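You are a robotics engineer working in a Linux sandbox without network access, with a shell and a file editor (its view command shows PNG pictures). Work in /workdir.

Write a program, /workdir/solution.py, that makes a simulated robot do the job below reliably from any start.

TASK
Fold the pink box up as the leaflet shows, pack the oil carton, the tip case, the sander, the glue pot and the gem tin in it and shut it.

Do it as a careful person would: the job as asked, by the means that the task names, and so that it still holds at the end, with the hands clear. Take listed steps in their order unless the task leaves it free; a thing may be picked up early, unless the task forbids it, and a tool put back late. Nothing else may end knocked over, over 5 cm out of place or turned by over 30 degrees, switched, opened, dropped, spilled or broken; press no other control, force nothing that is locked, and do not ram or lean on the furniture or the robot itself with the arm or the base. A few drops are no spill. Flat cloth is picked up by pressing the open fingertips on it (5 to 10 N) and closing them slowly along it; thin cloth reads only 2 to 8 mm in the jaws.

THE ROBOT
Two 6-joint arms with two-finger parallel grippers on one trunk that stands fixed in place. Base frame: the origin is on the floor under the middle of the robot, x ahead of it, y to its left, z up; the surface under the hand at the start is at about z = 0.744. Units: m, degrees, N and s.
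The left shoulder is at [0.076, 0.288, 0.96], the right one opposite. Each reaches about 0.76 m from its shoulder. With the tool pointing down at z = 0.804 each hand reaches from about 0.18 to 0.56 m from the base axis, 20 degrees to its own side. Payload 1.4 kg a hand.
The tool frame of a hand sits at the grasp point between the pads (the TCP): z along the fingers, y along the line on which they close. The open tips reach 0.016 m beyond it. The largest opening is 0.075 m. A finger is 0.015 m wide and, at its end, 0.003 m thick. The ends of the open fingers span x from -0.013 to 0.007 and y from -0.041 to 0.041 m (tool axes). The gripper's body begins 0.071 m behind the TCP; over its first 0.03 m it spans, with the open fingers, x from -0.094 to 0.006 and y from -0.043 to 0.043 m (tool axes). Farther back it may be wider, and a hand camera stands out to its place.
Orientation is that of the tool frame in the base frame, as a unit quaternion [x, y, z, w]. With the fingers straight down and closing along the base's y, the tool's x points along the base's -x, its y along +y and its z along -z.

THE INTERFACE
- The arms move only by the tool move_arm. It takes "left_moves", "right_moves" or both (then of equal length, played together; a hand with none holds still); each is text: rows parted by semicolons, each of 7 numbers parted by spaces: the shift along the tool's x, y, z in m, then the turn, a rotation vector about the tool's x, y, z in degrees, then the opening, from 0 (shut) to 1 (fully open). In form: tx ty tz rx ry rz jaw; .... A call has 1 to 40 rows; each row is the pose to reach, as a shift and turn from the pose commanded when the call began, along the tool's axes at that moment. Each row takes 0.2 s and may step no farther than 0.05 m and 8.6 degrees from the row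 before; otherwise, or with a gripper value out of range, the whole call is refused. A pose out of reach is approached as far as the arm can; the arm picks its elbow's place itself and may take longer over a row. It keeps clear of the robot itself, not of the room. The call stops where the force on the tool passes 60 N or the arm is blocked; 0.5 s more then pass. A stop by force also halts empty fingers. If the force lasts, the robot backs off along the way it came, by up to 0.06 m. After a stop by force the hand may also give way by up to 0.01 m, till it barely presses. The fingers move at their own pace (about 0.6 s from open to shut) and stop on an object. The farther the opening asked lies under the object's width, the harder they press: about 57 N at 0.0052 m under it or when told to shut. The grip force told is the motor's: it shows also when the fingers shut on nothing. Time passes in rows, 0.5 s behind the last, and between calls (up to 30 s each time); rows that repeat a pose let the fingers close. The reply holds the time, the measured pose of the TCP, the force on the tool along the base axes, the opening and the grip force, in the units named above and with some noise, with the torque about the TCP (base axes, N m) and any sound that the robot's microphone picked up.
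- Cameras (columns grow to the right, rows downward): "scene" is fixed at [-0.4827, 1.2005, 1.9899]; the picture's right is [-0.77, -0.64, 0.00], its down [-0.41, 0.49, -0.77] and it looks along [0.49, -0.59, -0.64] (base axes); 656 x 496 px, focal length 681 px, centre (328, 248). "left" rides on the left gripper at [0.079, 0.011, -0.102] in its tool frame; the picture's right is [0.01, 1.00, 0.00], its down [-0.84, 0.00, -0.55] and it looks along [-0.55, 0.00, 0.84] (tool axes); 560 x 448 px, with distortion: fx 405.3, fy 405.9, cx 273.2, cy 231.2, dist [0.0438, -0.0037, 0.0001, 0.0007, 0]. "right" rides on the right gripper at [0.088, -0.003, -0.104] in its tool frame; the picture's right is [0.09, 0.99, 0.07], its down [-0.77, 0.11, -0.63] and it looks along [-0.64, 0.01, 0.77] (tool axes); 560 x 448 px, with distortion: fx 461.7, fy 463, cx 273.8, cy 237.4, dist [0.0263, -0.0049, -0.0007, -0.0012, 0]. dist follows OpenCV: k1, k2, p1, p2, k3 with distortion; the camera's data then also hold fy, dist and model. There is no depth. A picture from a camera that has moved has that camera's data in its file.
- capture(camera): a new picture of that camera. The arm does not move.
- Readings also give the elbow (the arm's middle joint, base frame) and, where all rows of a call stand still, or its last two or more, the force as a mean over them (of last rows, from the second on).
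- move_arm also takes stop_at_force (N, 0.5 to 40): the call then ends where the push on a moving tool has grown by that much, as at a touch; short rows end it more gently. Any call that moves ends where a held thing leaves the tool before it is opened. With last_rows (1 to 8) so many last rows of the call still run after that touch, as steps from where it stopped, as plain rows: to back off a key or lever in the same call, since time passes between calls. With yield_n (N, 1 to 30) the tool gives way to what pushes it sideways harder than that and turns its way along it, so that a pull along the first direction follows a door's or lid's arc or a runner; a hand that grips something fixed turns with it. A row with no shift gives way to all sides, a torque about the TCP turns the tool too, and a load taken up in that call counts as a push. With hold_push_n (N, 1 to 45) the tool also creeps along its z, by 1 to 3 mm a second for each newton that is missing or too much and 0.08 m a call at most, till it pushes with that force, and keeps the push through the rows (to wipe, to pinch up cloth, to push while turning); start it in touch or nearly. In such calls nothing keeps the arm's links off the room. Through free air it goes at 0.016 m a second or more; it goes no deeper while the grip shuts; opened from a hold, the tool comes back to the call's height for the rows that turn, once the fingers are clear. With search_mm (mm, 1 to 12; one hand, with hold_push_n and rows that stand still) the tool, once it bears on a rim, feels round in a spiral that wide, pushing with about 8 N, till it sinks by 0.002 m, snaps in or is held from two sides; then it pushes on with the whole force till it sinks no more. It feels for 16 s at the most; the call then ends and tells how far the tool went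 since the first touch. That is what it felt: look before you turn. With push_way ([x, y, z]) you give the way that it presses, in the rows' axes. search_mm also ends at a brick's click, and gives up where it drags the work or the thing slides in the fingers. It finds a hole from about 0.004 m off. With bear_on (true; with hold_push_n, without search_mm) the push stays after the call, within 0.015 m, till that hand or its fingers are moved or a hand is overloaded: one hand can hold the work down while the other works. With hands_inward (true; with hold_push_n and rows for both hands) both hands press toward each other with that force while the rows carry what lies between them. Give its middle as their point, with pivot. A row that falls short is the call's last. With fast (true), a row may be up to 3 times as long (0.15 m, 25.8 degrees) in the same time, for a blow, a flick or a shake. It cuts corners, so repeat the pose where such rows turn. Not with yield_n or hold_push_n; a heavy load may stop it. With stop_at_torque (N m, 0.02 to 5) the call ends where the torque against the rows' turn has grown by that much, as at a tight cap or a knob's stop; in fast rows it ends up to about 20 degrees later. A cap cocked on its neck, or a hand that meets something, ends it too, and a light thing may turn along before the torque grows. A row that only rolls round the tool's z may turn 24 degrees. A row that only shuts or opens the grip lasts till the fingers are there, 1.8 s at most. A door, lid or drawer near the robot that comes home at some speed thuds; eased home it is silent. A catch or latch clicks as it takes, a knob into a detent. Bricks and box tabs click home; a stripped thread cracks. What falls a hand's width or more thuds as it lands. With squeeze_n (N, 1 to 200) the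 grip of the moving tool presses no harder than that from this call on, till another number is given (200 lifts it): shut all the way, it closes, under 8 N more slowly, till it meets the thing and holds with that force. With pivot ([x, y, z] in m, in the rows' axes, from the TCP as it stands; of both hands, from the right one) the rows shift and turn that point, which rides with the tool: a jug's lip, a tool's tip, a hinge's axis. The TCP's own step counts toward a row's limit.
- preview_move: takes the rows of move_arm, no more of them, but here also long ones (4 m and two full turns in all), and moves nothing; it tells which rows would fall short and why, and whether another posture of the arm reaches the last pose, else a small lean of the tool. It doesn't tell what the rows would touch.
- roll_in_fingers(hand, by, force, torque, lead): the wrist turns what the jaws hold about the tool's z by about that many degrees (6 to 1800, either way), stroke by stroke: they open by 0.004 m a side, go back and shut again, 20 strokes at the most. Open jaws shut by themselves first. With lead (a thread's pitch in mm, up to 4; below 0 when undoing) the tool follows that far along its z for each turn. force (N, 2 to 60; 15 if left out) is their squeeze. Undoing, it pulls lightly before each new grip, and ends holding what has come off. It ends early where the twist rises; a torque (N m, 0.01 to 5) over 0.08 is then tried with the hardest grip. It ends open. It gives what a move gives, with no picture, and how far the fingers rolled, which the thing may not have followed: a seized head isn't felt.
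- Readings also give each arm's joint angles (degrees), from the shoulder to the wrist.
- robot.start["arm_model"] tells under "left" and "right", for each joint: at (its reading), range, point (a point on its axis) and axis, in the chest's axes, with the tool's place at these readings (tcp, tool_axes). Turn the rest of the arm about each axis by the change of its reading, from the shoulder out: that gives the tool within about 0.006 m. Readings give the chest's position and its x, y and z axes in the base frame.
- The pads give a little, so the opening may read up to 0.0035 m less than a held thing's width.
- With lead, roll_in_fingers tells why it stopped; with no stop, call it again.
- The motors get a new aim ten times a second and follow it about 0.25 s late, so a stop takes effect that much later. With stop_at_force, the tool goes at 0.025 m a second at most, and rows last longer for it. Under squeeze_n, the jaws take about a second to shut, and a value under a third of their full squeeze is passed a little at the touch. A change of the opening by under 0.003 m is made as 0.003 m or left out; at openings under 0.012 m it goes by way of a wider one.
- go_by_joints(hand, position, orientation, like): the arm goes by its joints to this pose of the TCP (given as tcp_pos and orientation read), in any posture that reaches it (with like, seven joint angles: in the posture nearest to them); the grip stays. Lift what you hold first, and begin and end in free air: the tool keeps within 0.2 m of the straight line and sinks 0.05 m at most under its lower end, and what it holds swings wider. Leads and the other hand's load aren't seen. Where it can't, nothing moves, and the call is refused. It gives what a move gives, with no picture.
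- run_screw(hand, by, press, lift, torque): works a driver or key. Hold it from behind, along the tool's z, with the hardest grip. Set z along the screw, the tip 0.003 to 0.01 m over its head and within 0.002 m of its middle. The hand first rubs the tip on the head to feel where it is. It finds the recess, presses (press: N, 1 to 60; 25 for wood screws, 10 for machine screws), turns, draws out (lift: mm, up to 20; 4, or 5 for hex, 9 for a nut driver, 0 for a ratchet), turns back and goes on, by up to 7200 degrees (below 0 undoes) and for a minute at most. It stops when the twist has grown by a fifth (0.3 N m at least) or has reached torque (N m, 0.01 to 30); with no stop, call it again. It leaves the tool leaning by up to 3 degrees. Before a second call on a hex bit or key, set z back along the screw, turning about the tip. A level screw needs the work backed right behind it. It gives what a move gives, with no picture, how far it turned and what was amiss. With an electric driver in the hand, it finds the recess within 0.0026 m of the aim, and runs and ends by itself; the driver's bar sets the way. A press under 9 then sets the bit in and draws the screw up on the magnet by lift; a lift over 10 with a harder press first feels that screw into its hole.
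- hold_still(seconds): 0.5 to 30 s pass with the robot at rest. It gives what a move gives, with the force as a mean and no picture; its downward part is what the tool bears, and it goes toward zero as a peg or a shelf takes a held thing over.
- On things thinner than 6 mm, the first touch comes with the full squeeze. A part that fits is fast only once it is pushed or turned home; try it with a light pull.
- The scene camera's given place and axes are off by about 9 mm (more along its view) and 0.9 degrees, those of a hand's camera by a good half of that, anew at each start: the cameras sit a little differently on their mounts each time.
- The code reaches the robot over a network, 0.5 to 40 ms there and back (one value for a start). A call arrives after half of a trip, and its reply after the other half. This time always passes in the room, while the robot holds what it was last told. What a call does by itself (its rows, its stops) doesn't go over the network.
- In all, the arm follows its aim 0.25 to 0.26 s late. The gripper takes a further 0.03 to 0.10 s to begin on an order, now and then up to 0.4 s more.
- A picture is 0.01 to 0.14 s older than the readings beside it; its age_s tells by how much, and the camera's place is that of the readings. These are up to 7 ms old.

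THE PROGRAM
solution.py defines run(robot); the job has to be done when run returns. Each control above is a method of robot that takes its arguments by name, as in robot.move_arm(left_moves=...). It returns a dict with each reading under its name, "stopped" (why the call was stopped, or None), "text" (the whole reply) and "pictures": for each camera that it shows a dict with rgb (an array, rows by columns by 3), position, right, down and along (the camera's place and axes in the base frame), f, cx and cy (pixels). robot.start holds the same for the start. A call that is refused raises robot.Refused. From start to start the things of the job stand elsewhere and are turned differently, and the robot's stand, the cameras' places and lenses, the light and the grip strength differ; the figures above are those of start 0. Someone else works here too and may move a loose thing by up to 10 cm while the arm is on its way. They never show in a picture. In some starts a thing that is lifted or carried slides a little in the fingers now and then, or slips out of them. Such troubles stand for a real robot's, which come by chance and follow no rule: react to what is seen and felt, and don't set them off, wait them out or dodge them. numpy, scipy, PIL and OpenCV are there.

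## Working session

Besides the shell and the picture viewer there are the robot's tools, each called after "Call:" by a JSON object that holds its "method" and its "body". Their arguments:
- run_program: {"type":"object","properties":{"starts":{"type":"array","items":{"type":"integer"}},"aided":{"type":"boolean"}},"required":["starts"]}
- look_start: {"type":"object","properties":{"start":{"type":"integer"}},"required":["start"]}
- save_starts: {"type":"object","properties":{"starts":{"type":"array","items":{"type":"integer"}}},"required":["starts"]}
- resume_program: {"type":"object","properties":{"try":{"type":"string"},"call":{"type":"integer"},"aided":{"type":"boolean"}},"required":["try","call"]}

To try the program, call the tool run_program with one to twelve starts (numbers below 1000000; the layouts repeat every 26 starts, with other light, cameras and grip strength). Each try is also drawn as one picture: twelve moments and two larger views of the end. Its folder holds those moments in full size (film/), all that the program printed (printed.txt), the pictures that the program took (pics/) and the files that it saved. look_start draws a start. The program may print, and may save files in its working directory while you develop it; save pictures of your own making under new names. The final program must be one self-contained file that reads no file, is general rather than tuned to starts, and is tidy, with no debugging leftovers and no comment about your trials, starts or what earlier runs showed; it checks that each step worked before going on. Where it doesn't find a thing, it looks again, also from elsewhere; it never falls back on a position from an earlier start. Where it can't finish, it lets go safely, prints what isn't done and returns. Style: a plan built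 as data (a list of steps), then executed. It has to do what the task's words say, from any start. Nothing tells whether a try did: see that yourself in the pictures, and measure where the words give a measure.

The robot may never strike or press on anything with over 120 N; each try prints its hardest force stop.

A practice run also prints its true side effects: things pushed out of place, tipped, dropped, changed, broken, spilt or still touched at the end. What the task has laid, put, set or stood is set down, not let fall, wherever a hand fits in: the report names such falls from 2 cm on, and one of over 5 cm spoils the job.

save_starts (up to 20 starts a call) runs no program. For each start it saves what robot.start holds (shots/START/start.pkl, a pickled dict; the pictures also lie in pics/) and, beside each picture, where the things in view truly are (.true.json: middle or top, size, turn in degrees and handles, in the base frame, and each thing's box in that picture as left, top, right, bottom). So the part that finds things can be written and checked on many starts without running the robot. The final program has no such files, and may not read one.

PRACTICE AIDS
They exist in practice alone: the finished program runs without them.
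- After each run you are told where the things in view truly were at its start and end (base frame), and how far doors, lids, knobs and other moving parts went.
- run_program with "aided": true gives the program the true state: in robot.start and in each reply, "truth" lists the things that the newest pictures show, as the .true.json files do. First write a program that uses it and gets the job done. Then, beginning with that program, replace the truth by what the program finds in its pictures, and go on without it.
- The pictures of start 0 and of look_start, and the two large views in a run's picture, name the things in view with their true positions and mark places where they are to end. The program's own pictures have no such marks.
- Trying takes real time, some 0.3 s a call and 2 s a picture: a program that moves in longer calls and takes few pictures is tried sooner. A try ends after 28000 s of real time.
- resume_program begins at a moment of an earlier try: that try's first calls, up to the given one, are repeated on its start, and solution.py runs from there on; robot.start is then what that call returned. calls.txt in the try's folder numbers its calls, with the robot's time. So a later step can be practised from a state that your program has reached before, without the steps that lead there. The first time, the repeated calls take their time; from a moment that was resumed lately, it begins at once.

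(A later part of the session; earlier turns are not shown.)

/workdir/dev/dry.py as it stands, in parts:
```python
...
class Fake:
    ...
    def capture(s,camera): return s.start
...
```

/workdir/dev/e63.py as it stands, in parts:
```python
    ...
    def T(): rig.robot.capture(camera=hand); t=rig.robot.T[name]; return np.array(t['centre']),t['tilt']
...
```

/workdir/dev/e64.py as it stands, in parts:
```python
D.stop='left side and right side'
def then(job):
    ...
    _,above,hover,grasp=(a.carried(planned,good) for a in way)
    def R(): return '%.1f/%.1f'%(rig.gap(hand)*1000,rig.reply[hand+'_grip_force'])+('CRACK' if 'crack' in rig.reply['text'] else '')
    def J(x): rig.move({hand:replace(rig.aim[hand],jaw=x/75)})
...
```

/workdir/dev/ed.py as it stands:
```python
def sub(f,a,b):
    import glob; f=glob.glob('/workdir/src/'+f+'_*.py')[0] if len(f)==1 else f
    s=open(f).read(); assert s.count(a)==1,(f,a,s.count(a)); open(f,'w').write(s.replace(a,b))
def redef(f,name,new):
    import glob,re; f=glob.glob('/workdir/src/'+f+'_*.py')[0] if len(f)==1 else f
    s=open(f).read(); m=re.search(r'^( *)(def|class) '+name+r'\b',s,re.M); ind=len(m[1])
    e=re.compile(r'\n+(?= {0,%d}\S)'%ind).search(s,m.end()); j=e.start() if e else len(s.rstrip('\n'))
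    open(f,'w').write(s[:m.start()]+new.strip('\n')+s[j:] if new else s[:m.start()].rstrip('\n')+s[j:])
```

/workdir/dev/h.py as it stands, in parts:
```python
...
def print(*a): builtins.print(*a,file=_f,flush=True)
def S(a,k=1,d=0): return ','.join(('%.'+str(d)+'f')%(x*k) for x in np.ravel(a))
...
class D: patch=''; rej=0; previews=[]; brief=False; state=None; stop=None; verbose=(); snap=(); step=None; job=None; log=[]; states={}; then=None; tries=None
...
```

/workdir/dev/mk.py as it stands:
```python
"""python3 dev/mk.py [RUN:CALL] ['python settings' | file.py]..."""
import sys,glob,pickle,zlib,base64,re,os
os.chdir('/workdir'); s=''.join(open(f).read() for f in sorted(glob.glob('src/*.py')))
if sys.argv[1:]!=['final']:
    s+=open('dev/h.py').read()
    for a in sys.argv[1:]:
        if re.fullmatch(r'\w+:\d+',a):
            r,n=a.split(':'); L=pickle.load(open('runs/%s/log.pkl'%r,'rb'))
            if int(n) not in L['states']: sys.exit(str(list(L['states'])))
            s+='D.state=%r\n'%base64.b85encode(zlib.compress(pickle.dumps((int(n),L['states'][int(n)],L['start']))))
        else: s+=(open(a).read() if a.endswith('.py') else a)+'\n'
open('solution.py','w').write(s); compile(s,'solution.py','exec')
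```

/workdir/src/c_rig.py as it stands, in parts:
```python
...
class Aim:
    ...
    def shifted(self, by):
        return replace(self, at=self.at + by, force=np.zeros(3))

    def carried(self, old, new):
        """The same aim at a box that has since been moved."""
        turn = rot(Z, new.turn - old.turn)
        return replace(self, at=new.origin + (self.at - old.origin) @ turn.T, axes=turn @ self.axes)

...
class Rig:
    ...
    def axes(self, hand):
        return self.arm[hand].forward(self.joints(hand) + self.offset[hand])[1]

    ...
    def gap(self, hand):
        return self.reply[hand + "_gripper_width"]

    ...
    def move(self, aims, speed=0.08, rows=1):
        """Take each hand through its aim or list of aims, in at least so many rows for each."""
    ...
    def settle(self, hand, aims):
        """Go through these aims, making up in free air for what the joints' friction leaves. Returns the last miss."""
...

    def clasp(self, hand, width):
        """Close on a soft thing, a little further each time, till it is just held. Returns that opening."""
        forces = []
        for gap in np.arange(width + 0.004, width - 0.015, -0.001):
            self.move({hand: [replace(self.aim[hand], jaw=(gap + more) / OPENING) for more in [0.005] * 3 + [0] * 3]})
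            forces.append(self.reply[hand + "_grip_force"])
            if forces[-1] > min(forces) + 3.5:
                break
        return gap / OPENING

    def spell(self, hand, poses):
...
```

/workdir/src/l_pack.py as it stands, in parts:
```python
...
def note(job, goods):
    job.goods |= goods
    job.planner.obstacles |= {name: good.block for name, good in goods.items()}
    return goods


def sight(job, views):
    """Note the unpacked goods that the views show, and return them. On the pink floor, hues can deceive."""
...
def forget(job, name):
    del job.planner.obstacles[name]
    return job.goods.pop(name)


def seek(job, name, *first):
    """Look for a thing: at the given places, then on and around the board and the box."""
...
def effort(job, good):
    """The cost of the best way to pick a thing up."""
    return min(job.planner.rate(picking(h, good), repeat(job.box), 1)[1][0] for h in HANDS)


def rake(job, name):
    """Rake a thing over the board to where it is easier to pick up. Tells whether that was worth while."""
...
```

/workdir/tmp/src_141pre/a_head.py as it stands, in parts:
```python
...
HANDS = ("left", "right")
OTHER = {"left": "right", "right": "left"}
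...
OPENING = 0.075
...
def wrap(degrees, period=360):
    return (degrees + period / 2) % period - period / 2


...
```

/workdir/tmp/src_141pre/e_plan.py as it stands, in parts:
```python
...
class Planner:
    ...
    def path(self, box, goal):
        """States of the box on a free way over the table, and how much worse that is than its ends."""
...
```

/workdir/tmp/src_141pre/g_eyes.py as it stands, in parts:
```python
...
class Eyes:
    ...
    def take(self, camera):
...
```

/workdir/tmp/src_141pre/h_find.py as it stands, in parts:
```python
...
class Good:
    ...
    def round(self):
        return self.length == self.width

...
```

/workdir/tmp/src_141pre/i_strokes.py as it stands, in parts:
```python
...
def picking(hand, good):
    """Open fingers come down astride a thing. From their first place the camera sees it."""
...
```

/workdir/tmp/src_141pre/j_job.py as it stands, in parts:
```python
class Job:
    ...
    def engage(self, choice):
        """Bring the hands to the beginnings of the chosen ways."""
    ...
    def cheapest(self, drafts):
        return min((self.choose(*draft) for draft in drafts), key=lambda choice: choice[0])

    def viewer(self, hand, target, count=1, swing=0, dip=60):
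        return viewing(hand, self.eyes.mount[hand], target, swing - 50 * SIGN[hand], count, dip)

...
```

```bash
cd /workdir && ls runs/142_start44/film runs/142_start44/pics | tr '\n' ' '; grep -n settle runs/142_start44/log.txt | cut -c1-200; grep -l -i "crack" runs/*/log.txt | tr '\n' ' '
```

```text
runs/142_start44/film: 00_0s.png 01_7s.png 02_16s.png 03_35s.png 04_44s.png 05_61s.png 06_78s.png 07_95s.png 08_113s.png 09_140s.png 10_165s.png 11_190s.png  runs/142_start44/pics: 000_left.json 000_left.png 000_right.json 000_right.png 000_scene.json 000_scene.png 001_scene.json 001_scene.png 005_left.json 005_left.png 006_right.json 006_right.png 007_scene.json 007_scene.png 011_left.json 011_left.png 012_right.json 012_right.png 013_scene.json 013_scene.png 017_left.json 017_left.png 018_right.json 018_right.png 019_scene.json 019_scene.png 023_left.json 023_left.png 024_right.json 024_right.png 025_scene.json 025_scene.png 029_left.json 029_left.png 030_right.json 030_right.png 031_scene.json 031_scene.png 035_left.json 035_left.png 036_right.json 036_right.png 037_scene.json 037_scene.png 041_left.json 041_left.png 042_right.json 042_right.png 043_scene.json 043_scene.png 047_left.json 047_left.png 048_right.json 048_right.png 049_scene.json 049_scene.png 054_left.json 054_left.png 055_right.json 055_right.png 056_scene.json 056_scene.png 060_left.json 060_left.png 061_right.json 061_right.png 062_scene.json 062_scene.png 066_right.json 066_right.png 13:    settle -0,0,0 e -1,0,-2 \
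```

View /workdir/runs/142_start44/film.png

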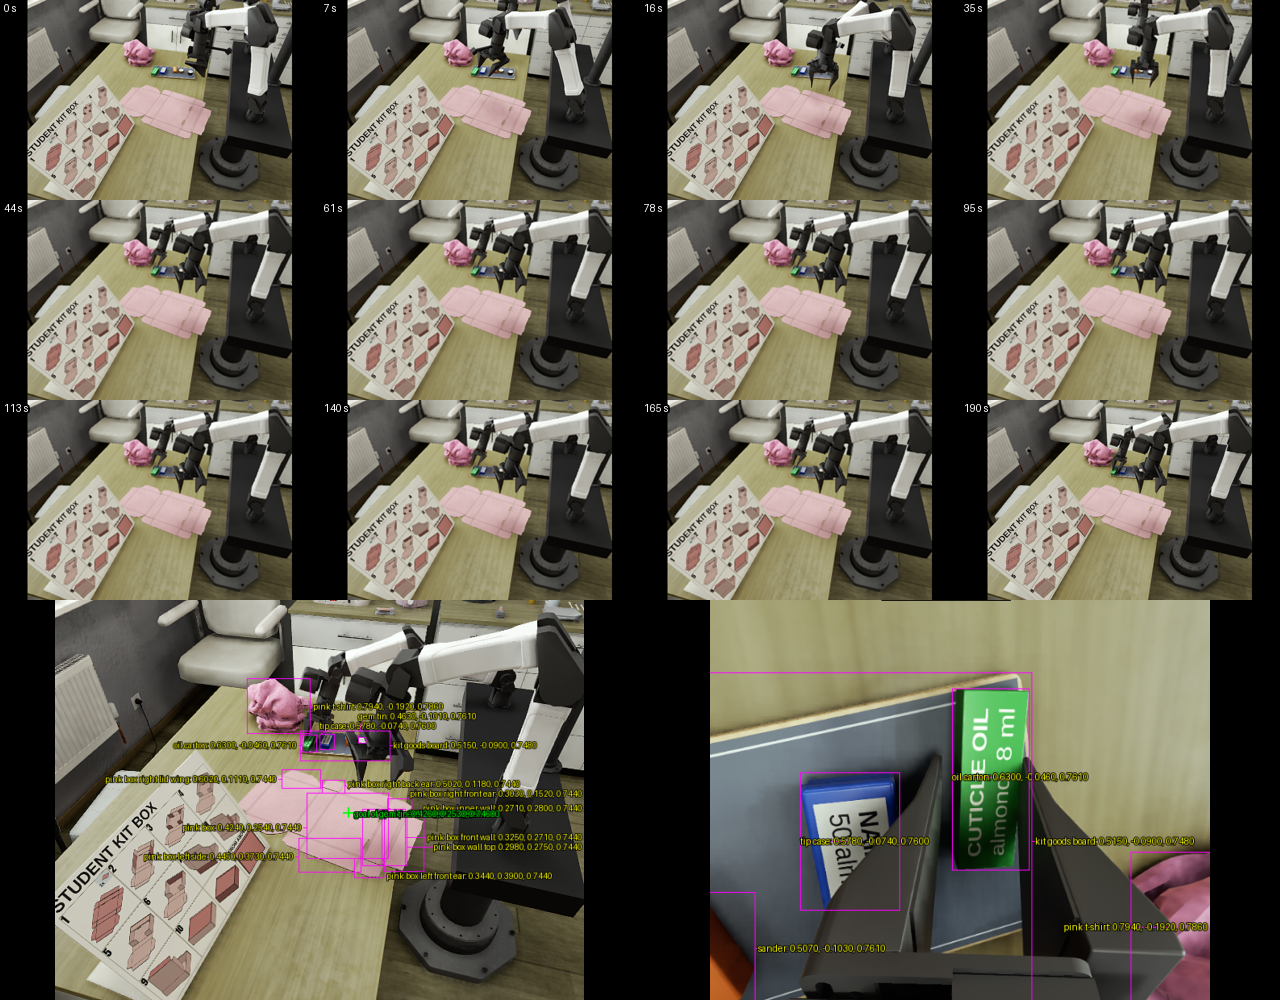

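```bash
cd /workdir; for r in runs/137_* runs/138_* runs/140_*; do echo "-- $r"; sed -n '/== end/,$p' $r/log.txt | grep -v -E "sight|settle|== " | cut -c1-230 | head -12; done
```

```text
-- runs/137_start44
2 30.1/6.1 30.8/4.7 30.4/2.2 4.3s
3 30.4/6.3 30.4/5.4 28.7/6.3 4.3s
4 29.7/6.0 29.7/7.0 29.7/6.9 4.3s
5 29.7/5.5 29.4/4.2 29.7/2.8 4.3s
  !! 94 heard: crack
right 6 22.0/4.4 CRACK
-- runs/137_start68
  !! 75 heard: crack
right 2 26.6/5.4 26.8/2.3 25.8/3.1 CRACK
-- runs/138_start44
3 30.1/6.1 30.1/6.0 29.7/6.4 29.7/5.8 30.1/6.9 30.4/2.8 4.0s
4 30.4/6.0 30.1/4.4 30.1/5.4 28.7/7.1 28.0/7.6 27.6/8.1 4.4s
  !! 96 heard: crack
right 5 27.6/6.6 18.5/4.4 CRACK
-- runs/138_start68
  !! 71 heard: crack
right 3 26.2/3.1 CRACK
-- runs/140_start44
width 0.029831337 [0.07, 0.03, 0.018] right
3 30.1/5.9 30.4/3.3 >30.4/3.3 30.4/4.2 29.4/7.2 >29.4/6.7 20.3/0.4 21.7/1.2 >0.0/0.2
4 23.1/0.0 22.7/0.0 >0.0/10.5 19.9/0.0 19.9/0.0 >0.0/31.7 22.0/0.0 23.1/0.3 >0.0/2.6
5 21.0/0.0 23.1/0.1 >0.0/34.0 23.1/0.1 23.1/0.1 >0.0/33.5 21.0/0.0 23.1/0.1 >0.0/11.2
6 23.1/0.1 22.0/0.2 >0.0/0.2 22.0/0.1 21.0/0.0 >0.0/11.0 23.1/0.1 21.0/0.1 >0.0/11.6
7 22.0/0.1 22.0/0.0 >0.0/27.3 19.9/0.1 22.0/0.1 >0.0/0.1 21.0/0.1 22.7/0.0 >0.0/14.0
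9 22.0/0.0 22.0/0.1 >0.0/33.8 22.0/0.1 21.0/0.1 >0.0/0.0 21.0/0.1 23.1/0.0 >0.0/33.7
12 22.0/0.1 22.7/0.1 >0.0/20.1 23.1/0.1 23.1/0.1 >0.0/34.1 21.0/0.0 21.3/0.0 >0.0/3.8
16 22.0/0.0 23.1/0.1 >0.0/11.3 23.1/0.0 23.1/0.0 >0.0/10.3 21.0/0.0 21.0/0.1 >0.0/0.1
200 22.0/0.0 23.1/0.1 >0.0/45.3 23.1/0.0 23.1/0.1 >0.0/45.2 21.0/0.1 21.0/0.1 >0.0/45.7
-- runs/140_start68
width 0.030888338 [0.07, 0.03, 0.019] right
  !! 74 heard: crack stopped in row 24 (right hand): the held thing left the tool; the commanded pose is now the measured one
3 29.6/3.3 22.6/0.0 >19.2/3.8 21.2/0.1 21.2/0.0 >19.2/6.3 22.0/0.1 23.2/0.0 >19.6/2.6
4 24.0/0.1 24.0/0.0 >15.8/4.7 23.8/0.0 22.8/0.0 >15.8/6.8 21.4/0.1 23.4/0.0 >15.6/7.5
5 23.6/0.1 22.8/0.0 >15.6/6.7 21.6/0.1 23.2/0.1 >15.6/8.1 23.6/0.2 22.6/0.1 >15.6/6.7
6 23.0/0.1 24.0/0.1 >15.6/9.4 23.6/0.1 23.6/0.0 >15.8/6.5 23.8/0.0 23.8/0.2 >15.6/9.3
7 23.4/0.1 23.4/0.1 >15.8/6.7 24.0/0.0 22.0/0.0 >16.0/4.0 23.8/0.2 23.8/0.1 >15.6/9.5
9 23.6/0.0 23.2/0.0 >15.6/9.0 24.6/0.0 23.6/0.1 >15.8/6.8 22.8/0.0 21.8/0.0 >15.8/5.9
12 22.4/0.0 23.6/0.1 >15.4/13.6 24.4/0.0 23.4/0.0 >15.6/12.0 24.4/0.1 22.4/0.1 >15.6/11.5
16 23.2/0.0 24.0/0.1 >15.4/14.0 23.6/0.0 24.6/0.0 >15.4/13.3 24.4/0.0 22.4/0.1 >15.6/11.4
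200 23.2/0.1 24.0/0.1 >13.4/55.1 24.4/0.0 24.4/0.0 >13.4/54.5 22.4/0.1 22.2/0.2 >13.4/54.7
```

```bash
cd /workdir && cat > dev/e65.py <<'E'
D.stop='left side and right side'
def then(job):
    rig=job.rig; name='oil carton'; seek(job,name)
    def R(): return '%.1f/%.0f'%(rig.gap(hand)*1000,rig.reply[hand+'_grip_force'])+('CRACK' if 'crack' in rig.reply['text'] else '')
    def J(x): rig.move({hand:replace(rig.aim[hand],jaw=x/75)})
    for want in (0,12):
        planned=job.goods[name]; forget(job,name)
        def pk(h):
            s=picking(h,planned); roll=np.degrees(np.arcsin(abs(s.aims[-1].axes[:,2,1]))); s.cost=s.cost+3*(abs(roll-want)>3); return s
        hand,way,_=job.engage(job.cheapest(([job.box]*4,[pk(h),job.viewer(OTHER[h],job.box.origin,4)]) for h in HANDS))
        note(job,{name:planned}); sight(job,[job.eyes.take(hand)]); good=job.goods[name]; print('width',good.width,rig.robot.T[name]['size'],hand,'roll,lean',S(np.degrees(np.arcsin(way[-1].axes[2,[1,0]]))))
        good=replace(good,turn=planned.turn+wrap(good.turn-planned.turn,180))
        _,above,hover,grasp=(a.carried(planned,good) for a in way)
        rig.move({hand:above}); w=round(good.width*1000); rig.settle(hand,[hover,grasp.shifted(0.002*Z)]); o=[]
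        for g in np.arange(w+2,w-11,-1):
            J(g+6); J(g); o.append('%d:'%g+R())
            if 'CRACK' in o[-1]: print(*o); return
        print(*o); J(w+19); rig.move({hand:above})
D.then=then
E
python3 dev/mk.py dev/e65.py
```

```text
(no output)
```

Call:
{"method": "run_program", "body": {"starts": [68,44,72,42,18,59], "aided": true}}

```text
start 68: the program ran to its end; ended at 66 s after 90 calls; force stops 0; side effects: kit oil broken; kit oil is still touched; picture: runs/143_start68/film.png
truly, at the start (base frame, m): pink box middle [0.443, 0.248, 0.735], turned -100.0 degrees; oil carton middle [0.475, 0.006, 0.753], turned 3.0 degrees; pink box inside top [0.445, 0.248, 0.737], turned -100.0 degrees; tip case middle [0.451, -0.056, 0.75], turned 158.0 degrees; sander middle [0.409, -0.113, 0.752], turned -175.0 degrees; glue pot middle [0.366, -0.218, 0.751], turned -100.0 degrees; gem tin middle [0.434, -0.16, 0.752], turned 41.0 degrees; pink box front wall middle [0.344, 0.265, 0.735], turned to -0.0 degrees (shut 90.0, open 0.0); pink box wall top middle [0.317, 0.27, 0.735], turned to -0.0 degrees (shut 90.0, open 0.0); pink box right front ear middle [0.321, 0.147, 0.735], turned to -0.0 degrees (shut 90.0, open 0.0); pink box inner wall middle [0.29, 0.275, 0.735], turned to -0.0 degrees (shut 90.0, open 0.0); pink box right side middle [0.422, 0.129, 0.735], turned to 0.0 degrees (shut 90.0, open 0.0); kit goods board middle [0.435, -0.109, 0.738], turned -17.0 degrees; pink box left front ear middle [0.363, 0.384, 0.735], turned to -0.0 degrees (shut 90.0, open 0.0); pink box left side middle [0.464, 0.367, 0.735], turned to 0.0 degrees (shut 90.0, open 0.0); pink box back wall middle [0.542, 0.23, 0.735], turned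 to -0.0 degrees (shut 90.0, open 0.0)
truly, at the end (base frame, m): pink box middle [0.443, 0.248, 0.735], turned -100.0 degrees; oil carton middle [0.476, 0.008, 0.753], turned 3.0 degrees; pink box inside top [0.445, 0.248, 0.737], turned -100.0 degrees; tip case middle [0.451, -0.056, 0.75], turned 158.0 degrees; kit goods board middle [0.435, -0.109, 0.738], turned -17.0 degrees; pink box right back ear middle [0.521, 0.112, 0.735], turned to 0.0 degrees (shut 90.0, open 0.0); pink box right side middle [0.422, 0.129, 0.735], turned to 0.0 degrees (shut 90.0, open 0.0); pink box left front ear middle [0.363, 0.384, 0.735], turned to -0.0 degrees (shut 90.0, open 0.0); pink box right lid wing middle [0.62, 0.105, 0.735], turned to 0.0 degrees (shut 90.0, open 0.0); pink box front wall middle [0.344, 0.265, 0.735], turned to -0.0 degrees (shut 90.0, open 0.0); pink box wall top middle [0.317, 0.27, 0.735], turned to -0.0 degrees (shut 90.0, open 0.0); pink box inner wall middle [0.29, 0.275, 0.735], turned to -0.0 degrees (shut 90.0, open 0.0); pink box right front ear middle [0.321, 0.147, 0.735], turned to -0.0 degrees (shut 90.0, open 0.0); pink box left side middle [0.464, 0.367, 0.735], turned to 0.0 degrees (shut 90.0, open 0.0); pink box back wall middle [0.542, 0.23, 0.735], turned to -0.0 degrees (shut 90.0, open 0.0); pink box lid middle [0.636, 0.214, 0.735], turned to -0.0 degrees (shut 90.0, open 0.0)
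truly, parts that move: pink box front wall turns from 90 (shut) to 0 (open) degrees: -0 at the start, -0 to -0 on the way, -0 at the end; pink box wall top turns from 90 (shut) to 0 (open) degrees: -0 at the start, -0 to -0 on the way, -0 at the end; pink box right front ear turns from 90 (shut) to 0 (open) degrees: -0 at the start, -0 to -0 on the way, -0 at the end; pink box inner wall turns from 90 (shut) to 0 (open) degrees: -0 at the start, -0 to -0 on the way, -0 at the end; pink box right side turns from 90 (shut) to 0 (open) degrees: 0 at the start, 0 to 0 on the way, 0 at the end; pink box left front ear turns from 90 (shut) to 0 (open) degrees: -0 at the start, -0 to -0 on the way, -0 at the end; pink box left side turns from 90 (shut) to 0 (open) degrees: 0 at the start, 0 to 0 on the way, 0 at the end; pink box back wall turns from 90 (shut) to 0 (open) degrees: -0 at the start, -0 to -0 on the way, -0 at the end

start 44: the program ran to its end; ended at 48 s after 72 calls; force stops 0; side effects: kit oil broken; the hand isn't clear of kit oil; picture: runs/143_start44/film.png
truly, at the start (base frame, m): pink box middle [0.424, 0.254, 0.744], turned -100.0 degrees; oil carton middle [0.626, -0.046, 0.761], turned 86.0 degrees; pink box inside top [0.426, 0.253, 0.746], turned -100.0 degrees; tip case middle [0.578, -0.074, 0.76], turned -89.0 degrees; sander middle [0.507, -0.103, 0.761], turned -74.0 degrees; glue pot middle [0.402, -0.1, 0.761], turned -8.0 degrees; gem tin middle [0.463, -0.101, 0.761], turned -28.0 degrees; pink box right front ear middle [0.303, 0.152, 0.744], turned to -0.0 degrees (shut 90.0, open 0.0); pink box right side middle [0.404, 0.135, 0.744], turned to 0.0 degrees (shut 90.0, open 0.0); pink box front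 wall middle [0.325, 0.271, 0.744], turned to -0.0 degrees (shut 90.0, open 0.0); pink box wall top middle [0.298, 0.275, 0.744], turned to -0.0 degrees (shut 90.0, open 0.0); pink box inner wall middle [0.271, 0.28, 0.744], turned to -0.0 degrees (shut 90.0, open 0.0); kit goods board middle [0.515, -0.09, 0.748], turned -81.0 degrees; pink box right back ear middle [0.502, 0.118, 0.744], turned to 0.0 degrees (shut 90.0, open 0.0); pink box back wall middle [0.523, 0.237, 0.744], turned to -0.0 degrees (shut 90.0, open 0.0); pink box left front ear middle [0.344, 0.39, 0.744], turned to -0.0 degrees (shut 90.0, open 0.0)
truly, at the end (base frame, m): pink box middle [0.424, 0.254, 0.744], turned -100.0 degrees; oil carton middle [0.63, -0.046, 0.761], turned 87.0 degrees; pink box inside top [0.426, 0.253, 0.746], turned -100.0 degrees; tip case middle [0.578, -0.074, 0.76], turned -89.0 degrees; sander middle [0.507, -0.103, 0.761], turned -74.0 degrees; gem tin middle [0.463, -0.101, 0.761], turned -28.0 degrees; kit goods board middle [0.515, -0.09, 0.748], turned -81.0 degrees; pink box right lid wing middle [0.602, 0.111, 0.744], turned to 0.0 degrees (shut 90.0, open 0.0); pink box right back ear middle [0.502, 0.118, 0.744], turned to 0.0 degrees (shut 90.0, open 0.0); pink box front wall middle [0.325, 0.271, 0.744], turned to -0.0 degrees (shut 90.0, open 0.0); pink box wall top middle [0.298, 0.275, 0.744], turned to -0.0 degrees (shut 90.0, open 0.0); pink t-shirt middle [0.794, -0.192, 0.786], its own corners (two of the hem, then the upper outer ends) [[0.7, -0.203, 0.746], [0.803, -0.173, 0.744], [0.717, -0.323, 0.755], [0.723, -0.134, 0.744]], the middle of its top edge [0.905, -0.22, 0.747], 12% lying open; pink box left front ear middle [0.344, 0.39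, 0.744], turned to -0.0 degrees (shut 90.0, open 0.0); pink box inner wall middle [0.271, 0.28, 0.744], turned to -0.0 degrees (shut 90.0, open 0.0); pink box left side middle [0.445, 0.373, 0.744], turned to 0.0 degrees (shut 90.0, open 0.0); pink box right front ear middle [0.303, 0.152, 0.744], turned to -0.0 degrees (shut 90.0, open 0.0)
truly, parts that move: pink box right front ear turns from 90 (shut) to 0 (open) degrees: -0 at the start, -0 to -0 on the way, -0 at the end; pink box right side turns from 90 (shut) to 0 (open) degrees: 0 at the start, 0 to 0 on the way, 0 at the end; pink box front wall turns from 90 (shut) to 0 (open) degrees: -0 at the start, -0 to -0 on the way, -0 at the end; pink box wall top turns from 90 (shut) to 0 (open) degrees: -0 at the start, -0 to -0 on the way, -0 at the end; pink box inner wall turns from 90 (shut) to 0 (open) degrees: -0 at the start, -0 to -0 on the way, -0 at the end; pink box right back ear turns from 90 (shut) to 0 (open) degrees: 0 at the start, 0 to 0 on the way, 0 at the end; pink box back wall turns from 90 (shut) to 0 (open) degrees: -0 at the start, -0 to -0 on the way, -0 at the end; pink box left front ear turns from 90 (shut) to 0 (open) degrees: -0 at the start, -0 to -0 on the way, -0 at the end

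start 72: the program ran to its end; ended at 116 s after 138 calls; force stops 0; side effects: none; picture: runs/143_start72/film.png
truly, at the start (base frame, m): pink box middle [0.435, 0.09, 0.737], turned -7.0 degrees; oil carton middle [0.505, -0.335, 0.754], turned 31.0 degrees; pink box inside top [0.435, 0.092, 0.739], turned -7.0 degrees; tip case middle [0.46, -0.302, 0.753], turned -134.0 degrees; sander middle [0.438, -0.253, 0.755], turned -125.0 degrees; glue pot middle [0.372, -0.139, 0.754], turned 21.0 degrees; gem tin middle [0.363, -0.2, 0.754], turned 162.0 degrees; pink box left front ear middle [0.303, 0.003, 0.737], turned to -0.0 degrees (shut 90.0, open 0.0); pink box left side middle [0.315, 0.105, 0.737], turned to 0.0 degrees (shut 90.0, open 0.0); pink box front wall middle [0.423, -0.01, 0.737], turned to -0.0 degrees (shut 90.0, open 0.0); pink box wall top middle [0.42, -0.037, 0.737], turned to -0.0 degrees (shut 90.0, open 0.0); pink box left back ear middle [0.327, 0.204, 0.737], turned to 0.0 degrees (shut 90.0, open 0.0); pink box inner wall middle [0.417, -0.064, 0.737], turned to -0.0 degrees (shut 90.0, open 0.0); pink box back wall middle [0.447, 0.19, 0.737], turned to -0.0 degrees (shut 90.0, open 0.0); pink box left lid wing middle [0.349, 0.301, 0.737], turned to 0.0 degrees (shut 90.0, open 0.0); pink box right front ear middle [0.543, -0.026, 0.737], turned to -0.0 degrees (shut 90.0, open 0.0)
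truly, at the end (base frame, m): pink box middle [0.435, 0.09, 0.737], turned -7.0 degrees; oil carton middle [0.509, -0.338, 0.754], turned 28.0 degrees; pink box inside top [0.435, 0.092, 0.739], turned -7.0 degrees; tip case middle [0.461, -0.303, 0.753], turned -134.0 degrees; sander middle [0.439, -0.255, 0.755], turned -125.0 degrees; glue pot middle [0.373, -0.141, 0.754], turned 21.0 degrees; kit goods board middle [0.43, -0.258, 0.741], turned -146.0 degrees; pink box left back ear middle [0.327, 0.204, 0.737], turned to 0.0 degrees (shut 90.0, open 0.0); pink box back wall middle [0.447, 0.19, 0.737], turned to -0.0 degrees (shut 90.0, open 0.0); pink t-shirt middle [0.707, -0.336, 0.779], its own corners (two of the hem, then the upper outer ends) [[0.613, -0.339, 0.739], [0.718, -0.318, 0.737], [0.621, -0.461, 0.748], [0.642, -0.273, 0.737]], the middle of its top edge [0.816, -0.373, 0.74], 12% lying open; pink box left lid wing middle [0.349, 0.301, 0.737], turned to 0.0 degrees (shut 90.0, open 0.0); pink box left side middle [0.315, 0.105, 0.737], turned to 0.0 degrees (shut 90.0, open 0.0); pink box lid middle [0.458, 0.285, 0.737], turned to 0.0 degrees (shut 90.0, open 0.0); pink box right back ear middle [0.567, 0.176, 0.737], turned to 0.0 degrees (shut 90.0, open 0.0); pink box lid flap middle [0.469, 0.376, 0.737], turned to 0.0 degrees (shut 90.0, open 0.0); pink box left front ear middle [0.303, 0.003, 0.737], turned to -0.0 degrees (shut 90.0, open 0.0)
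truly, parts that move: pink box left front ear turns from 90 (shut) to 0 (open) degrees: -0 at the start, -0 to -0 on the way, -0 at the end; pink box left side turns from 90 (shut) to 0 (open) degrees: 0 at the start, 0 to 0 on the way, 0 at the end; pink box front wall turns from 90 (shut) to 0 (open) degrees: -0 at the start, -0 to -0 on the way, -0 at the end; pink box wall top turns from 90 (shut) to 0 (open) degrees: -0 at the start, -0 to -0 on the way, -0 at the end; pink box left back ear turns from 90 (shut) to 0 (open) degrees: 0 at the start, 0 to 0 on the way, 0 at the end; pink box inner wall turns from 90 (shut) to 0 (open) degrees: -0 at the start, -0 to -0 on the way, -0 at the end; pink box back wall turns from 90 (shut) to 0 (open) degrees: -0 at the start, -0 to -0 on the way, -0 at the end; pink box left lid wing turns from 90 (shut) to 0 (open) degrees: 0 at the start, 0 to 0 on the way, 0 at the end

start 42: the program ran to its end; ended at 67 s after 92 calls; force stops 0; side effects: kit oil broken; kit oil is still touched; picture: runs/143_start42/film.png
truly, at the start (base frame, m): pink box middle [0.443, 0.248, 0.735], turned -100.0 degrees; oil carton middle [0.475, 0.006, 0.753], turned 3.0 degrees; pink box inside top [0.445, 0.248, 0.737], turned -100.0 degrees; tip case middle [0.451, -0.056, 0.75], turned 158.0 degrees; sander middle [0.409, -0.113, 0.752], turned -175.0 degrees; glue pot middle [0.366, -0.218, 0.751], turned -100.0 degrees; gem tin middle [0.434, -0.16, 0.752], turned 41.0 degrees; pink box right front ear middle [0.321, 0.147, 0.735], turned to -0.0 degrees (shut 90.0, open 0.0); pink box right side middle [0.422, 0.129, 0.735], turned to 0.0 degrees (shut 90.0, open 0.0); pink box front wall middle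 [0.344, 0.266, 0.735], turned to -0.0 degrees (shut 90.0, open 0.0); pink box wall top middle [0.317, 0.27, 0.735], turned to -0.0 degrees (shut 90.0, open 0.0); pink box inner wall middle [0.29, 0.275, 0.735], turned to -0.0 degrees (shut 90.0, open 0.0); pink box right back ear middle [0.521, 0.112, 0.735], turned to 0.0 degrees (shut 90.0, open 0.0); pink box back wall middle [0.542, 0.231, 0.735], turned to -0.0 degrees (shut 90.0, open 0.0); pink box left front ear middle [0.363, 0.384, 0.735], turned to -0.0 degrees (shut 90.0, open 0.0); pink box left side middle [0.464, 0.367, 0.735], turned to 0.0 degrees (shut 90.0, open 0.0)
truly, at the end (base frame, m): pink box middle [0.443, 0.248, 0.735], turned -100.0 degrees; oil carton middle [0.475, 0.007, 0.753], turned 4.0 degrees; pink box inside top [0.445, 0.248, 0.737], turned -100.0 degrees; tip case middle [0.451, -0.056, 0.75], turned 158.0 degrees; sander middle [0.409, -0.113, 0.752], turned -175.0 degrees; glue pot middle [0.366, -0.218, 0.751], turned -100.0 degrees; kit goods board middle [0.435, -0.109, 0.738], turned -17.0 degrees; pink box right back ear middle [0.521, 0.112, 0.735], turned to 0.0 degrees (shut 90.0, open 0.0); pink box right side middle [0.422, 0.129, 0.735], turned to 0.0 degrees (shut 90.0, open 0.0); pink box right lid wing middle [0.62, 0.105, 0.735], turned to 0.0 degrees (shut 90.0, open 0.0); pink box right front ear middle [0.321, 0.147, 0.735], turned to -0.0 degrees (shut 90.0, open 0.0); pink box front wall middle [0.344, 0.266, 0.735], turned to -0.0 degrees (shut 90.0, open 0.0); pink box wall top middle [0.317, 0.27, 0.735], turned to -0.0 degrees (shut 90.0, open 0.0); pink box inner wall middle [0.29, 0.275, 0.735], turned to -0.0 degrees (shut 90.0, open 0.0); pink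 box left front ear middle [0.363, 0.384, 0.735], turned to -0.0 degrees (shut 90.0, open 0.0); pink box back wall middle [0.542, 0.231, 0.735], turned to -0.0 degrees (shut 90.0, open 0.0)
truly, parts that move: pink box right front ear turns from 90 (shut) to 0 (open) degrees: -0 at the start, -0 to -0 on the way, -0 at the end; pink box right side turns from 90 (shut) to 0 (open) degrees: 0 at the start, 0 to 0 on the way, 0 at the end; pink box front wall turns from 90 (shut) to 0 (open) degrees: -0 at the start, -0 to -0 on the way, -0 at the end; pink box wall top turns from 90 (shut) to 0 (open) degrees: -0 at the start, -0 to -0 on the way, -0 at the end; pink box inner wall turns from 90 (shut) to 0 (open) degrees: -0 at the start, -0 to -0 on the way, -0 at the end; pink box right back ear turns from 90 (shut) to 0 (open) degrees: 0 at the start, 0 to 0 on the way, 0 at the end; pink box back wall turns from 90 (shut) to 0 (open) degrees: -0 at the start, -0 to -0 on the way, -0 at the end; pink box left front ear turns from 90 (shut) to 0 (open) degrees: -0 at the start, -0 to -0 on the way, -0 at the end

start 18: the program ran to its end; ended at 57 s after 78 calls; force stops 0; side effects: kit oil broken; kit oil is still touched; picture: runs/143_start18/film.png
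truly, at the start (base frame, m): pink box middle [0.424, 0.253, 0.744], turned -100.0 degrees; oil carton middle [0.626, -0.046, 0.761], turned 86.0 degrees; pink box inside top [0.426, 0.253, 0.746], turned -100.0 degrees; tip case middle [0.578, -0.075, 0.76], turned -89.0 degrees; sander middle [0.507, -0.103, 0.761], turned -74.0 degrees; glue pot middle [0.402, -0.1, 0.761], turned -8.0 degrees; gem tin middle [0.463, -0.101, 0.761], turned -28.0 degrees; pink box right front ear middle [0.303, 0.152, 0.744], turned to -0.0 degrees (shut 90.0, open 0.0); pink box wall top middle [0.298, 0.275, 0.744], turned to -0.0 degrees (shut 90.0, open 0.0); pink box front wall middle [0.325, 0.271, 0.744], turned to -0.0 degrees (shut 90.0, open 0.0); pink box inner wall middle [0.271, 0.28, 0.744], turned to -0.0 degrees (shut 90.0, open 0.0); pink box right side middle [0.404, 0.135, 0.744], turned to 0.0 degrees (shut 90.0, open 0.0); kit goods board middle [0.515, -0.09, 0.748], turned -81.0 degrees; pink box left front ear middle [0.344, 0.39, 0.744], turned to -0.0 degrees (shut 90.0, open 0.0); pink box right back ear middle [0.502, 0.118, 0.744], turned to 0.0 degrees (shut 90.0, open 0.0); pink box back wall middle [0.523, 0.236, 0.744], turned to -0.0 degrees (shut 90.0, open 0.0)
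truly, at the end (base frame, m): pink box middle [0.424, 0.253, 0.744], turned -100.0 degrees; oil carton middle [0.63, -0.046, 0.762], turned 91.0 degrees; pink box inside top [0.426, 0.253, 0.746], turned -100.0 degrees; tip case middle [0.578, -0.075, 0.76], turned -89.0 degrees; sander middle [0.507, -0.103, 0.761], turned -74.0 degrees; glue pot middle [0.402, -0.1, 0.761], turned -8.0 degrees; gem tin middle [0.463, -0.101, 0.761], turned -28.0 degrees; kit goods board middle [0.515, -0.09, 0.748], turned -81.0 degrees; pink box right lid wing middle [0.602, 0.111, 0.744], turned to 0.0 degrees (shut 90.0, open 0.0); pink box front wall middle [0.325, 0.271, 0.744], turned to -0.0 degrees (shut 90.0, open 0.0); pink t-shirt middle [0.794, -0.192, 0.786], its own corners (two of the hem, then the upper outer ends) [[0.7, -0.203, 0.746], [0.803, -0.174, 0.744], [0.717, -0.323, 0.755], [0.723, -0.135, 0.744]], the middle of its top edge [0.905, -0.221, 0.747], 12% lying open; pink box wall top middle [0.298, 0.275, 0.744], turned to -0.0 degrees (shut 90.0, open 0.0); pink box right back ear middle [0.502, 0.118, 0.744], turned to 0.0 degrees (shut 90.0, open 0.0); pink box left front ear middle [0.344, 0.39, 0.744], turned to -0.0 degrees (shut 90.0, open 0.0); pink box inner wall middle [0.271, 0.28, 0.744], turned to -0.0 degrees (shut 90.0, open 0.0); pink box left side middle [0.445, 0.372, 0.744], turned to 0.0 degrees (shut 90.0, open 0.0)
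truly, parts that move: pink box right front ear turns from 90 (shut) to 0 (open) degrees: -0 at the start, -0 to -0 on the way, -0 at the end; pink box wall top turns from 90 (shut) to 0 (open) degrees: -0 at the start, -0 to -0 on the way, -0 at the end; pink box front wall turns from 90 (shut) to 0 (open) degrees: -0 at the start, -0 to -0 on the way, -0 at the end; pink box inner wall turns from 90 (shut) to 0 (open) degrees: -0 at the start, -0 to -0 on the way, -0 at the end; pink box right side turns from 90 (shut) to 0 (open) degrees: 0 at the start, 0 to 0 on the way, 0 at the end; pink box left front ear turns from 90 (shut) to 0 (open) degrees: -0 at the start, -0 to -0 on the way, -0 at the end; pink box right back ear turns from 90 (shut) to 0 (open) degrees: 0 at the start, 0 to 0 on the way, 0 at the end; pink box back wall turns from 90 (shut) to 0 (open) degrees: -0 at the start, -0 to -0 on the way, -0 at the end

start 59: the program ran to its end; ended at 103 s after 131 calls; force stops 0; side effects: kit oil broken; picture: runs/143_start59/film.png
truly, at the start (base frame, m): pink box middle [0.393, 0.118, 0.743], turned -94.0 degrees; oil carton middle [0.419, -0.286, 0.761], turned 7.0 degrees; pink box inside top [0.395, 0.118, 0.745], turned -94.0 degrees; tip case middle [0.385, -0.242, 0.76], turned 12.0 degrees; sander middle [0.383, -0.169, 0.76], turned -157.0 degrees; glue pot middle [0.345, -0.136, 0.76], turned 142.0 degrees; gem tin middle [0.349, -0.086, 0.76], turned -23.0 degrees; kit goods board middle [0.37, -0.194, 0.746], turned -163.0 degrees; pink box right front ear middle [0.282, 0.005, 0.743], turned to -0.0 degrees (shut 90.0, open 0.0); pink box wall top middle [0.265, 0.127, 0.743], turned to -0.0 degrees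 (shut 90.0, open 0.0); pink box front wall middle [0.293, 0.125, 0.743], turned to -0.0 degrees (shut 90.0, open 0.0); pink box inner wall middle [0.238, 0.129, 0.743], turned to -0.0 degrees (shut 90.0, open 0.0); pink box right side middle [0.384, -0.002, 0.743], turned to 0.0 degrees (shut 90.0, open 0.0); pink box right back ear middle [0.484, -0.01, 0.743], turned to 0.0 degrees (shut 90.0, open 0.0); pink box left front ear middle [0.3, 0.246, 0.743], turned to -0.0 degrees (shut 90.0, open 0.0); pink box back wall middle [0.494, 0.11, 0.743], turned to -0.0 degrees (shut 90.0, open 0.0)
truly, at the end (base frame, m): pink box middle [0.393, 0.118, 0.743], turned -94.0 degrees; oil carton middle [0.419, -0.289, 0.761], turned 7.0 degrees; pink box inside top [0.395, 0.118, 0.745], turned -94.0 degrees; tip case middle [0.385, -0.242, 0.76], turned 12.0 degrees; sander middle [0.383, -0.169, 0.76], turned -157.0 degrees; glue pot middle [0.345, -0.136, 0.76], turned 142.0 degrees; gem tin middle [0.349, -0.086, 0.76], turned -23.0 degrees; kit goods board middle [0.37, -0.194, 0.746], turned -163.0 degrees; pink box left front ear middle [0.3, 0.246, 0.743], turned to -0.0 degrees (shut 90.0, open 0.0); pink box left side middle [0.402, 0.238, 0.743], turned to 0.0 degrees (shut 90.0, open 0.0); pink box front wall middle [0.293, 0.125, 0.743], turned to -0.0 degrees (shut 90.0, open 0.0); pink box wall top middle [0.265, 0.127, 0.743], turned to -0.0 degrees (shut 90.0, open 0.0); pink box inner wall middle [0.238, 0.129, 0.743], turned to -0.0 degrees (shut 90.0, open 0.0); pink box left back ear middle [0.502, 0.231, 0.743], turned to 0.0 degrees (shut 90.0, open 0.0); pink box back wall middle [0.494, 0.11, 0.743], turned to -0.0 degrees (shut 90.0, open 0.0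); pink t-shirt middle [0.692, -0.299, 0.785], its own corners (two of the hem, then the upper outer ends) [[0.598, -0.3, 0.745], [0.703, -0.282, 0.743], [0.602, -0.422, 0.754], [0.628, -0.235, 0.743]], the middle of its top edge [0.799, -0.339, 0.746], 12% lying open
truly, parts that move: pink box right front ear turns from 90 (shut) to 0 (open) degrees: -0 at the start, -0 to -0 on the way, -0 at the end; pink box wall top turns from 90 (shut) to 0 (open) degrees: -0 at the start, -0 to -0 on the way, -0 at the end; pink box front wall turns from 90 (shut) to 0 (open) degrees: -0 at the start, -0 to -0 on the way, -0 at the end; pink box inner wall turns from 90 (shut) to 0 (open) degrees: -0 at the start, -0 to -0 on the way, -0 at the end; pink box right side turns from 90 (shut) to 0 (open) degrees: 0 at the start, 0 to 0 on the way, 0 at the end; pink box right back ear turns from 90 (shut) to 0 (open) degrees: 0 at the start, 0 to 0 on the way, 0 at the end; pink box left front ear turns from 90 (shut) to 0 (open) degrees: -0 at the start, -0 to -0 on the way, -0 at the end; pink box back wall turns from 90 (shut) to 0 (open) degrees: -0 at the start, -0 to -0 on the way, -0 at the end
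```

```bash
cd /workdir && for r in runs/143_*; do echo "-- $r"; sed -n '/== end/,$p' $r/log.txt | grep -v -E "sight|settle|== "| cut -c1-260 | head -24; done
```

```text
-- runs/143_start18
width 0.028970636 [0.07, 0.03, 0.018] right roll,lean 12,20
  !! 78 heard: crack
31:31.2/0 30:29.6/11 29:30.4/11 28:30.0/16 27:29.3/19 26:27.8/18 25:27.7/23 24:26.4/18CRACK
-- runs/143_start42
width 0.030773211 [0.07, 0.03, 0.019] right roll,lean 0,-20
  !! 92 heard: crack
33:33.0/0 32:31.9/0 31:31.0/0 30:30.1/0 29:29.7/2 28:29.0/9 27:28.8/10 26:27.9/13 25:27.3/15 24:26.2/17 23:25.3/19CRACK
-- runs/143_start44
width 0.029632589 [0.07, 0.03, 0.018] right roll,lean 12,20
  !! 72 heard: crack
32:31.8/0 31:30.4/0CRACK
-- runs/143_start59
width 0.029490076 [0.067, 0.029, 0.019] right roll,lean 0,10
  !! 72 stopped in row 1 (right hand): the held thing left the tool; the commanded pose is now the measured one
  !! 75 stopped in row 1 (right hand): the held thing left the tool; the commanded pose is now the measured one
  !! 78 heard: crack stopped in row 1 (right hand): the held thing left the tool; the commanded pose is now the measured one
  !! 91 stopped in row 1 (right hand): the held thing left the tool; the commanded pose is now the measured one
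31:30.6/0 30:29.6/0 29:28.6/0 28:28.0/3 27:26.2/8 26:25.3/9 25:25.1/0 24:24.2/0 23:23.0/0 22:22.1/0 21:21.1/0 20:20.3/2 19:19.4/0
width 0.029490076 [0.067, 0.029, 0.019] right roll,lean 12,0
31:31.4/0 30:30.2/0 29:29.3/0 28:28.3/0 27:27.4/0 26:26.2/0 25:25.3/0 24:24.3/0 23:23.4/0 22:22.2/0 21:21.3/0 20:20.3/0 19:19.4/0
-- runs/143_start68
width 0.030381812 [0.07, 0.03, 0.019] right roll,lean 0,-20
  !! 90 heard: crack
32:31.8/0 31:30.8/0 30:29.8/1 29:29.6/3 28:29.0/8 27:28.8/11 26:27.8/11 25:27.2/13 24:26.4/15 23:25.6/15CRACK
-- runs/143_start72
width 0.0324185 [0.073, 0.031, 0.018] right roll,lean 0,-10
34:34.2/0 33:33.2/0 32:32.1/0 31:31.3/0 30:30.2/56 29:30.9/9 28:30.4/21 27:30.2/27 26:30.0/32 25:30.0/34 24:29.8/50 23:29.8/51 22:29.6/52
width 0.032559235 [0.073, 0.031, 0.018] right roll,lean 12,-20
35:34.9/0 34:33.8/0 33:33.6/3 32:33.2/8 31:33.0/10 30:32.8/22 29:32.5/27 28:32.5/34 27:32.5/48 26:32.3/48 25:32.3/54 24:32.3/55 23:32.3/54
```

```bash
cd /workdir && python3 - <<'E'
import sys; sys.path.insert(0,'dev')
from ed import *
redef('c','clasp','''    def clasp(self, hand, width):
        """Close on a soft thing, a little further each time, till it is just held. Returns that opening.

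        The gripper can't make small changes, so each opening is reached from a wider one."""
        for gap in np.arange(width - 0.001, width - 0.015, -0.001):
            for opening in (gap + 0.008, gap):
                self.move({hand: replace(self.aim[hand], jaw=opening / OPENING)})
            if self.reply[hand + "_grip_force"] > 2.7:
                break
        return gap / OPENING''')
E
cat > dev/e66.py <<'E'
D.stop='left side and right side'
def then(job):
    rig=job.rig; name='oil carton'; seek(job,name)
    print('effort',effort(job,job.goods[name]))
    if effort(job,job.goods[name])>0.7: print('rake',rake(job,name))
    def R(): return '%.1f/%.1f'%(rig.gap(hand)*1000,rig.reply[hand+'_grip_force'])
    def T(): rig.robot.capture(camera=hand); t=rig.robot.T[name]; return np.array(t['centre']),t['tilt']
    for want in (0,0,0,0,6,6,12,12,12):
        planned=job.goods[name]; forget(job,name)
        def pk(h):
            s=picking(h,planned); roll=np.degrees(np.arcsin(abs(s.aims[-1].axes[:,2,1]))); s.cost=s.cost+3*(abs(roll-want)>3); return s
        hand,way,_=job.engage(job.cheapest(([job.box]*4,[pk(h),job.viewer(OTHER[h],job.box.origin,4)]) for h in HANDS))
        note(job,{name:planned}); sight(job,[job.eyes.take(hand)]); good=job.goods[name]
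        good=replace(good,turn=planned.turn+wrap(good.turn-planned.turn,180))
        _,above,hover,grasp=(a.carried(planned,good) for a in way)
        rig.move({hand:above}); rig.settle(hand,[hover,grasp]); c0,_=T()
        grip=rig.clasp(hand,good.width); o=['G',S(np.degrees(np.arcsin(way[-1].axes[2,[1,0]]))),'w%.1f c%.1f'%(good.width*1000,grip*75),R()]; op=rig.aim[hand]
        rig.move({hand:[op.shifted(0.07*Z),op.shifted(0.07*Z+0.04*Y),op.shifted(0.07*Z)]},0.15); c,t=T(); o+=[R(),S(c-c0,1000),t]
        rig.settle(hand,[replace(hover,jaw=grip),replace(grasp,jaw=grip,force=-Z)])
        jaw=(rig.gap(hand)+0.012)/OPENING
        rig.move({hand:[replace(rig.aim[hand],jaw=jaw),replace(above,jaw=jaw)]},rows=5)
        print(*o)
        if grip*75<22: return
D.then=then
E
python3 dev/mk.py dev/e66.py
```

```text
(no output)
```

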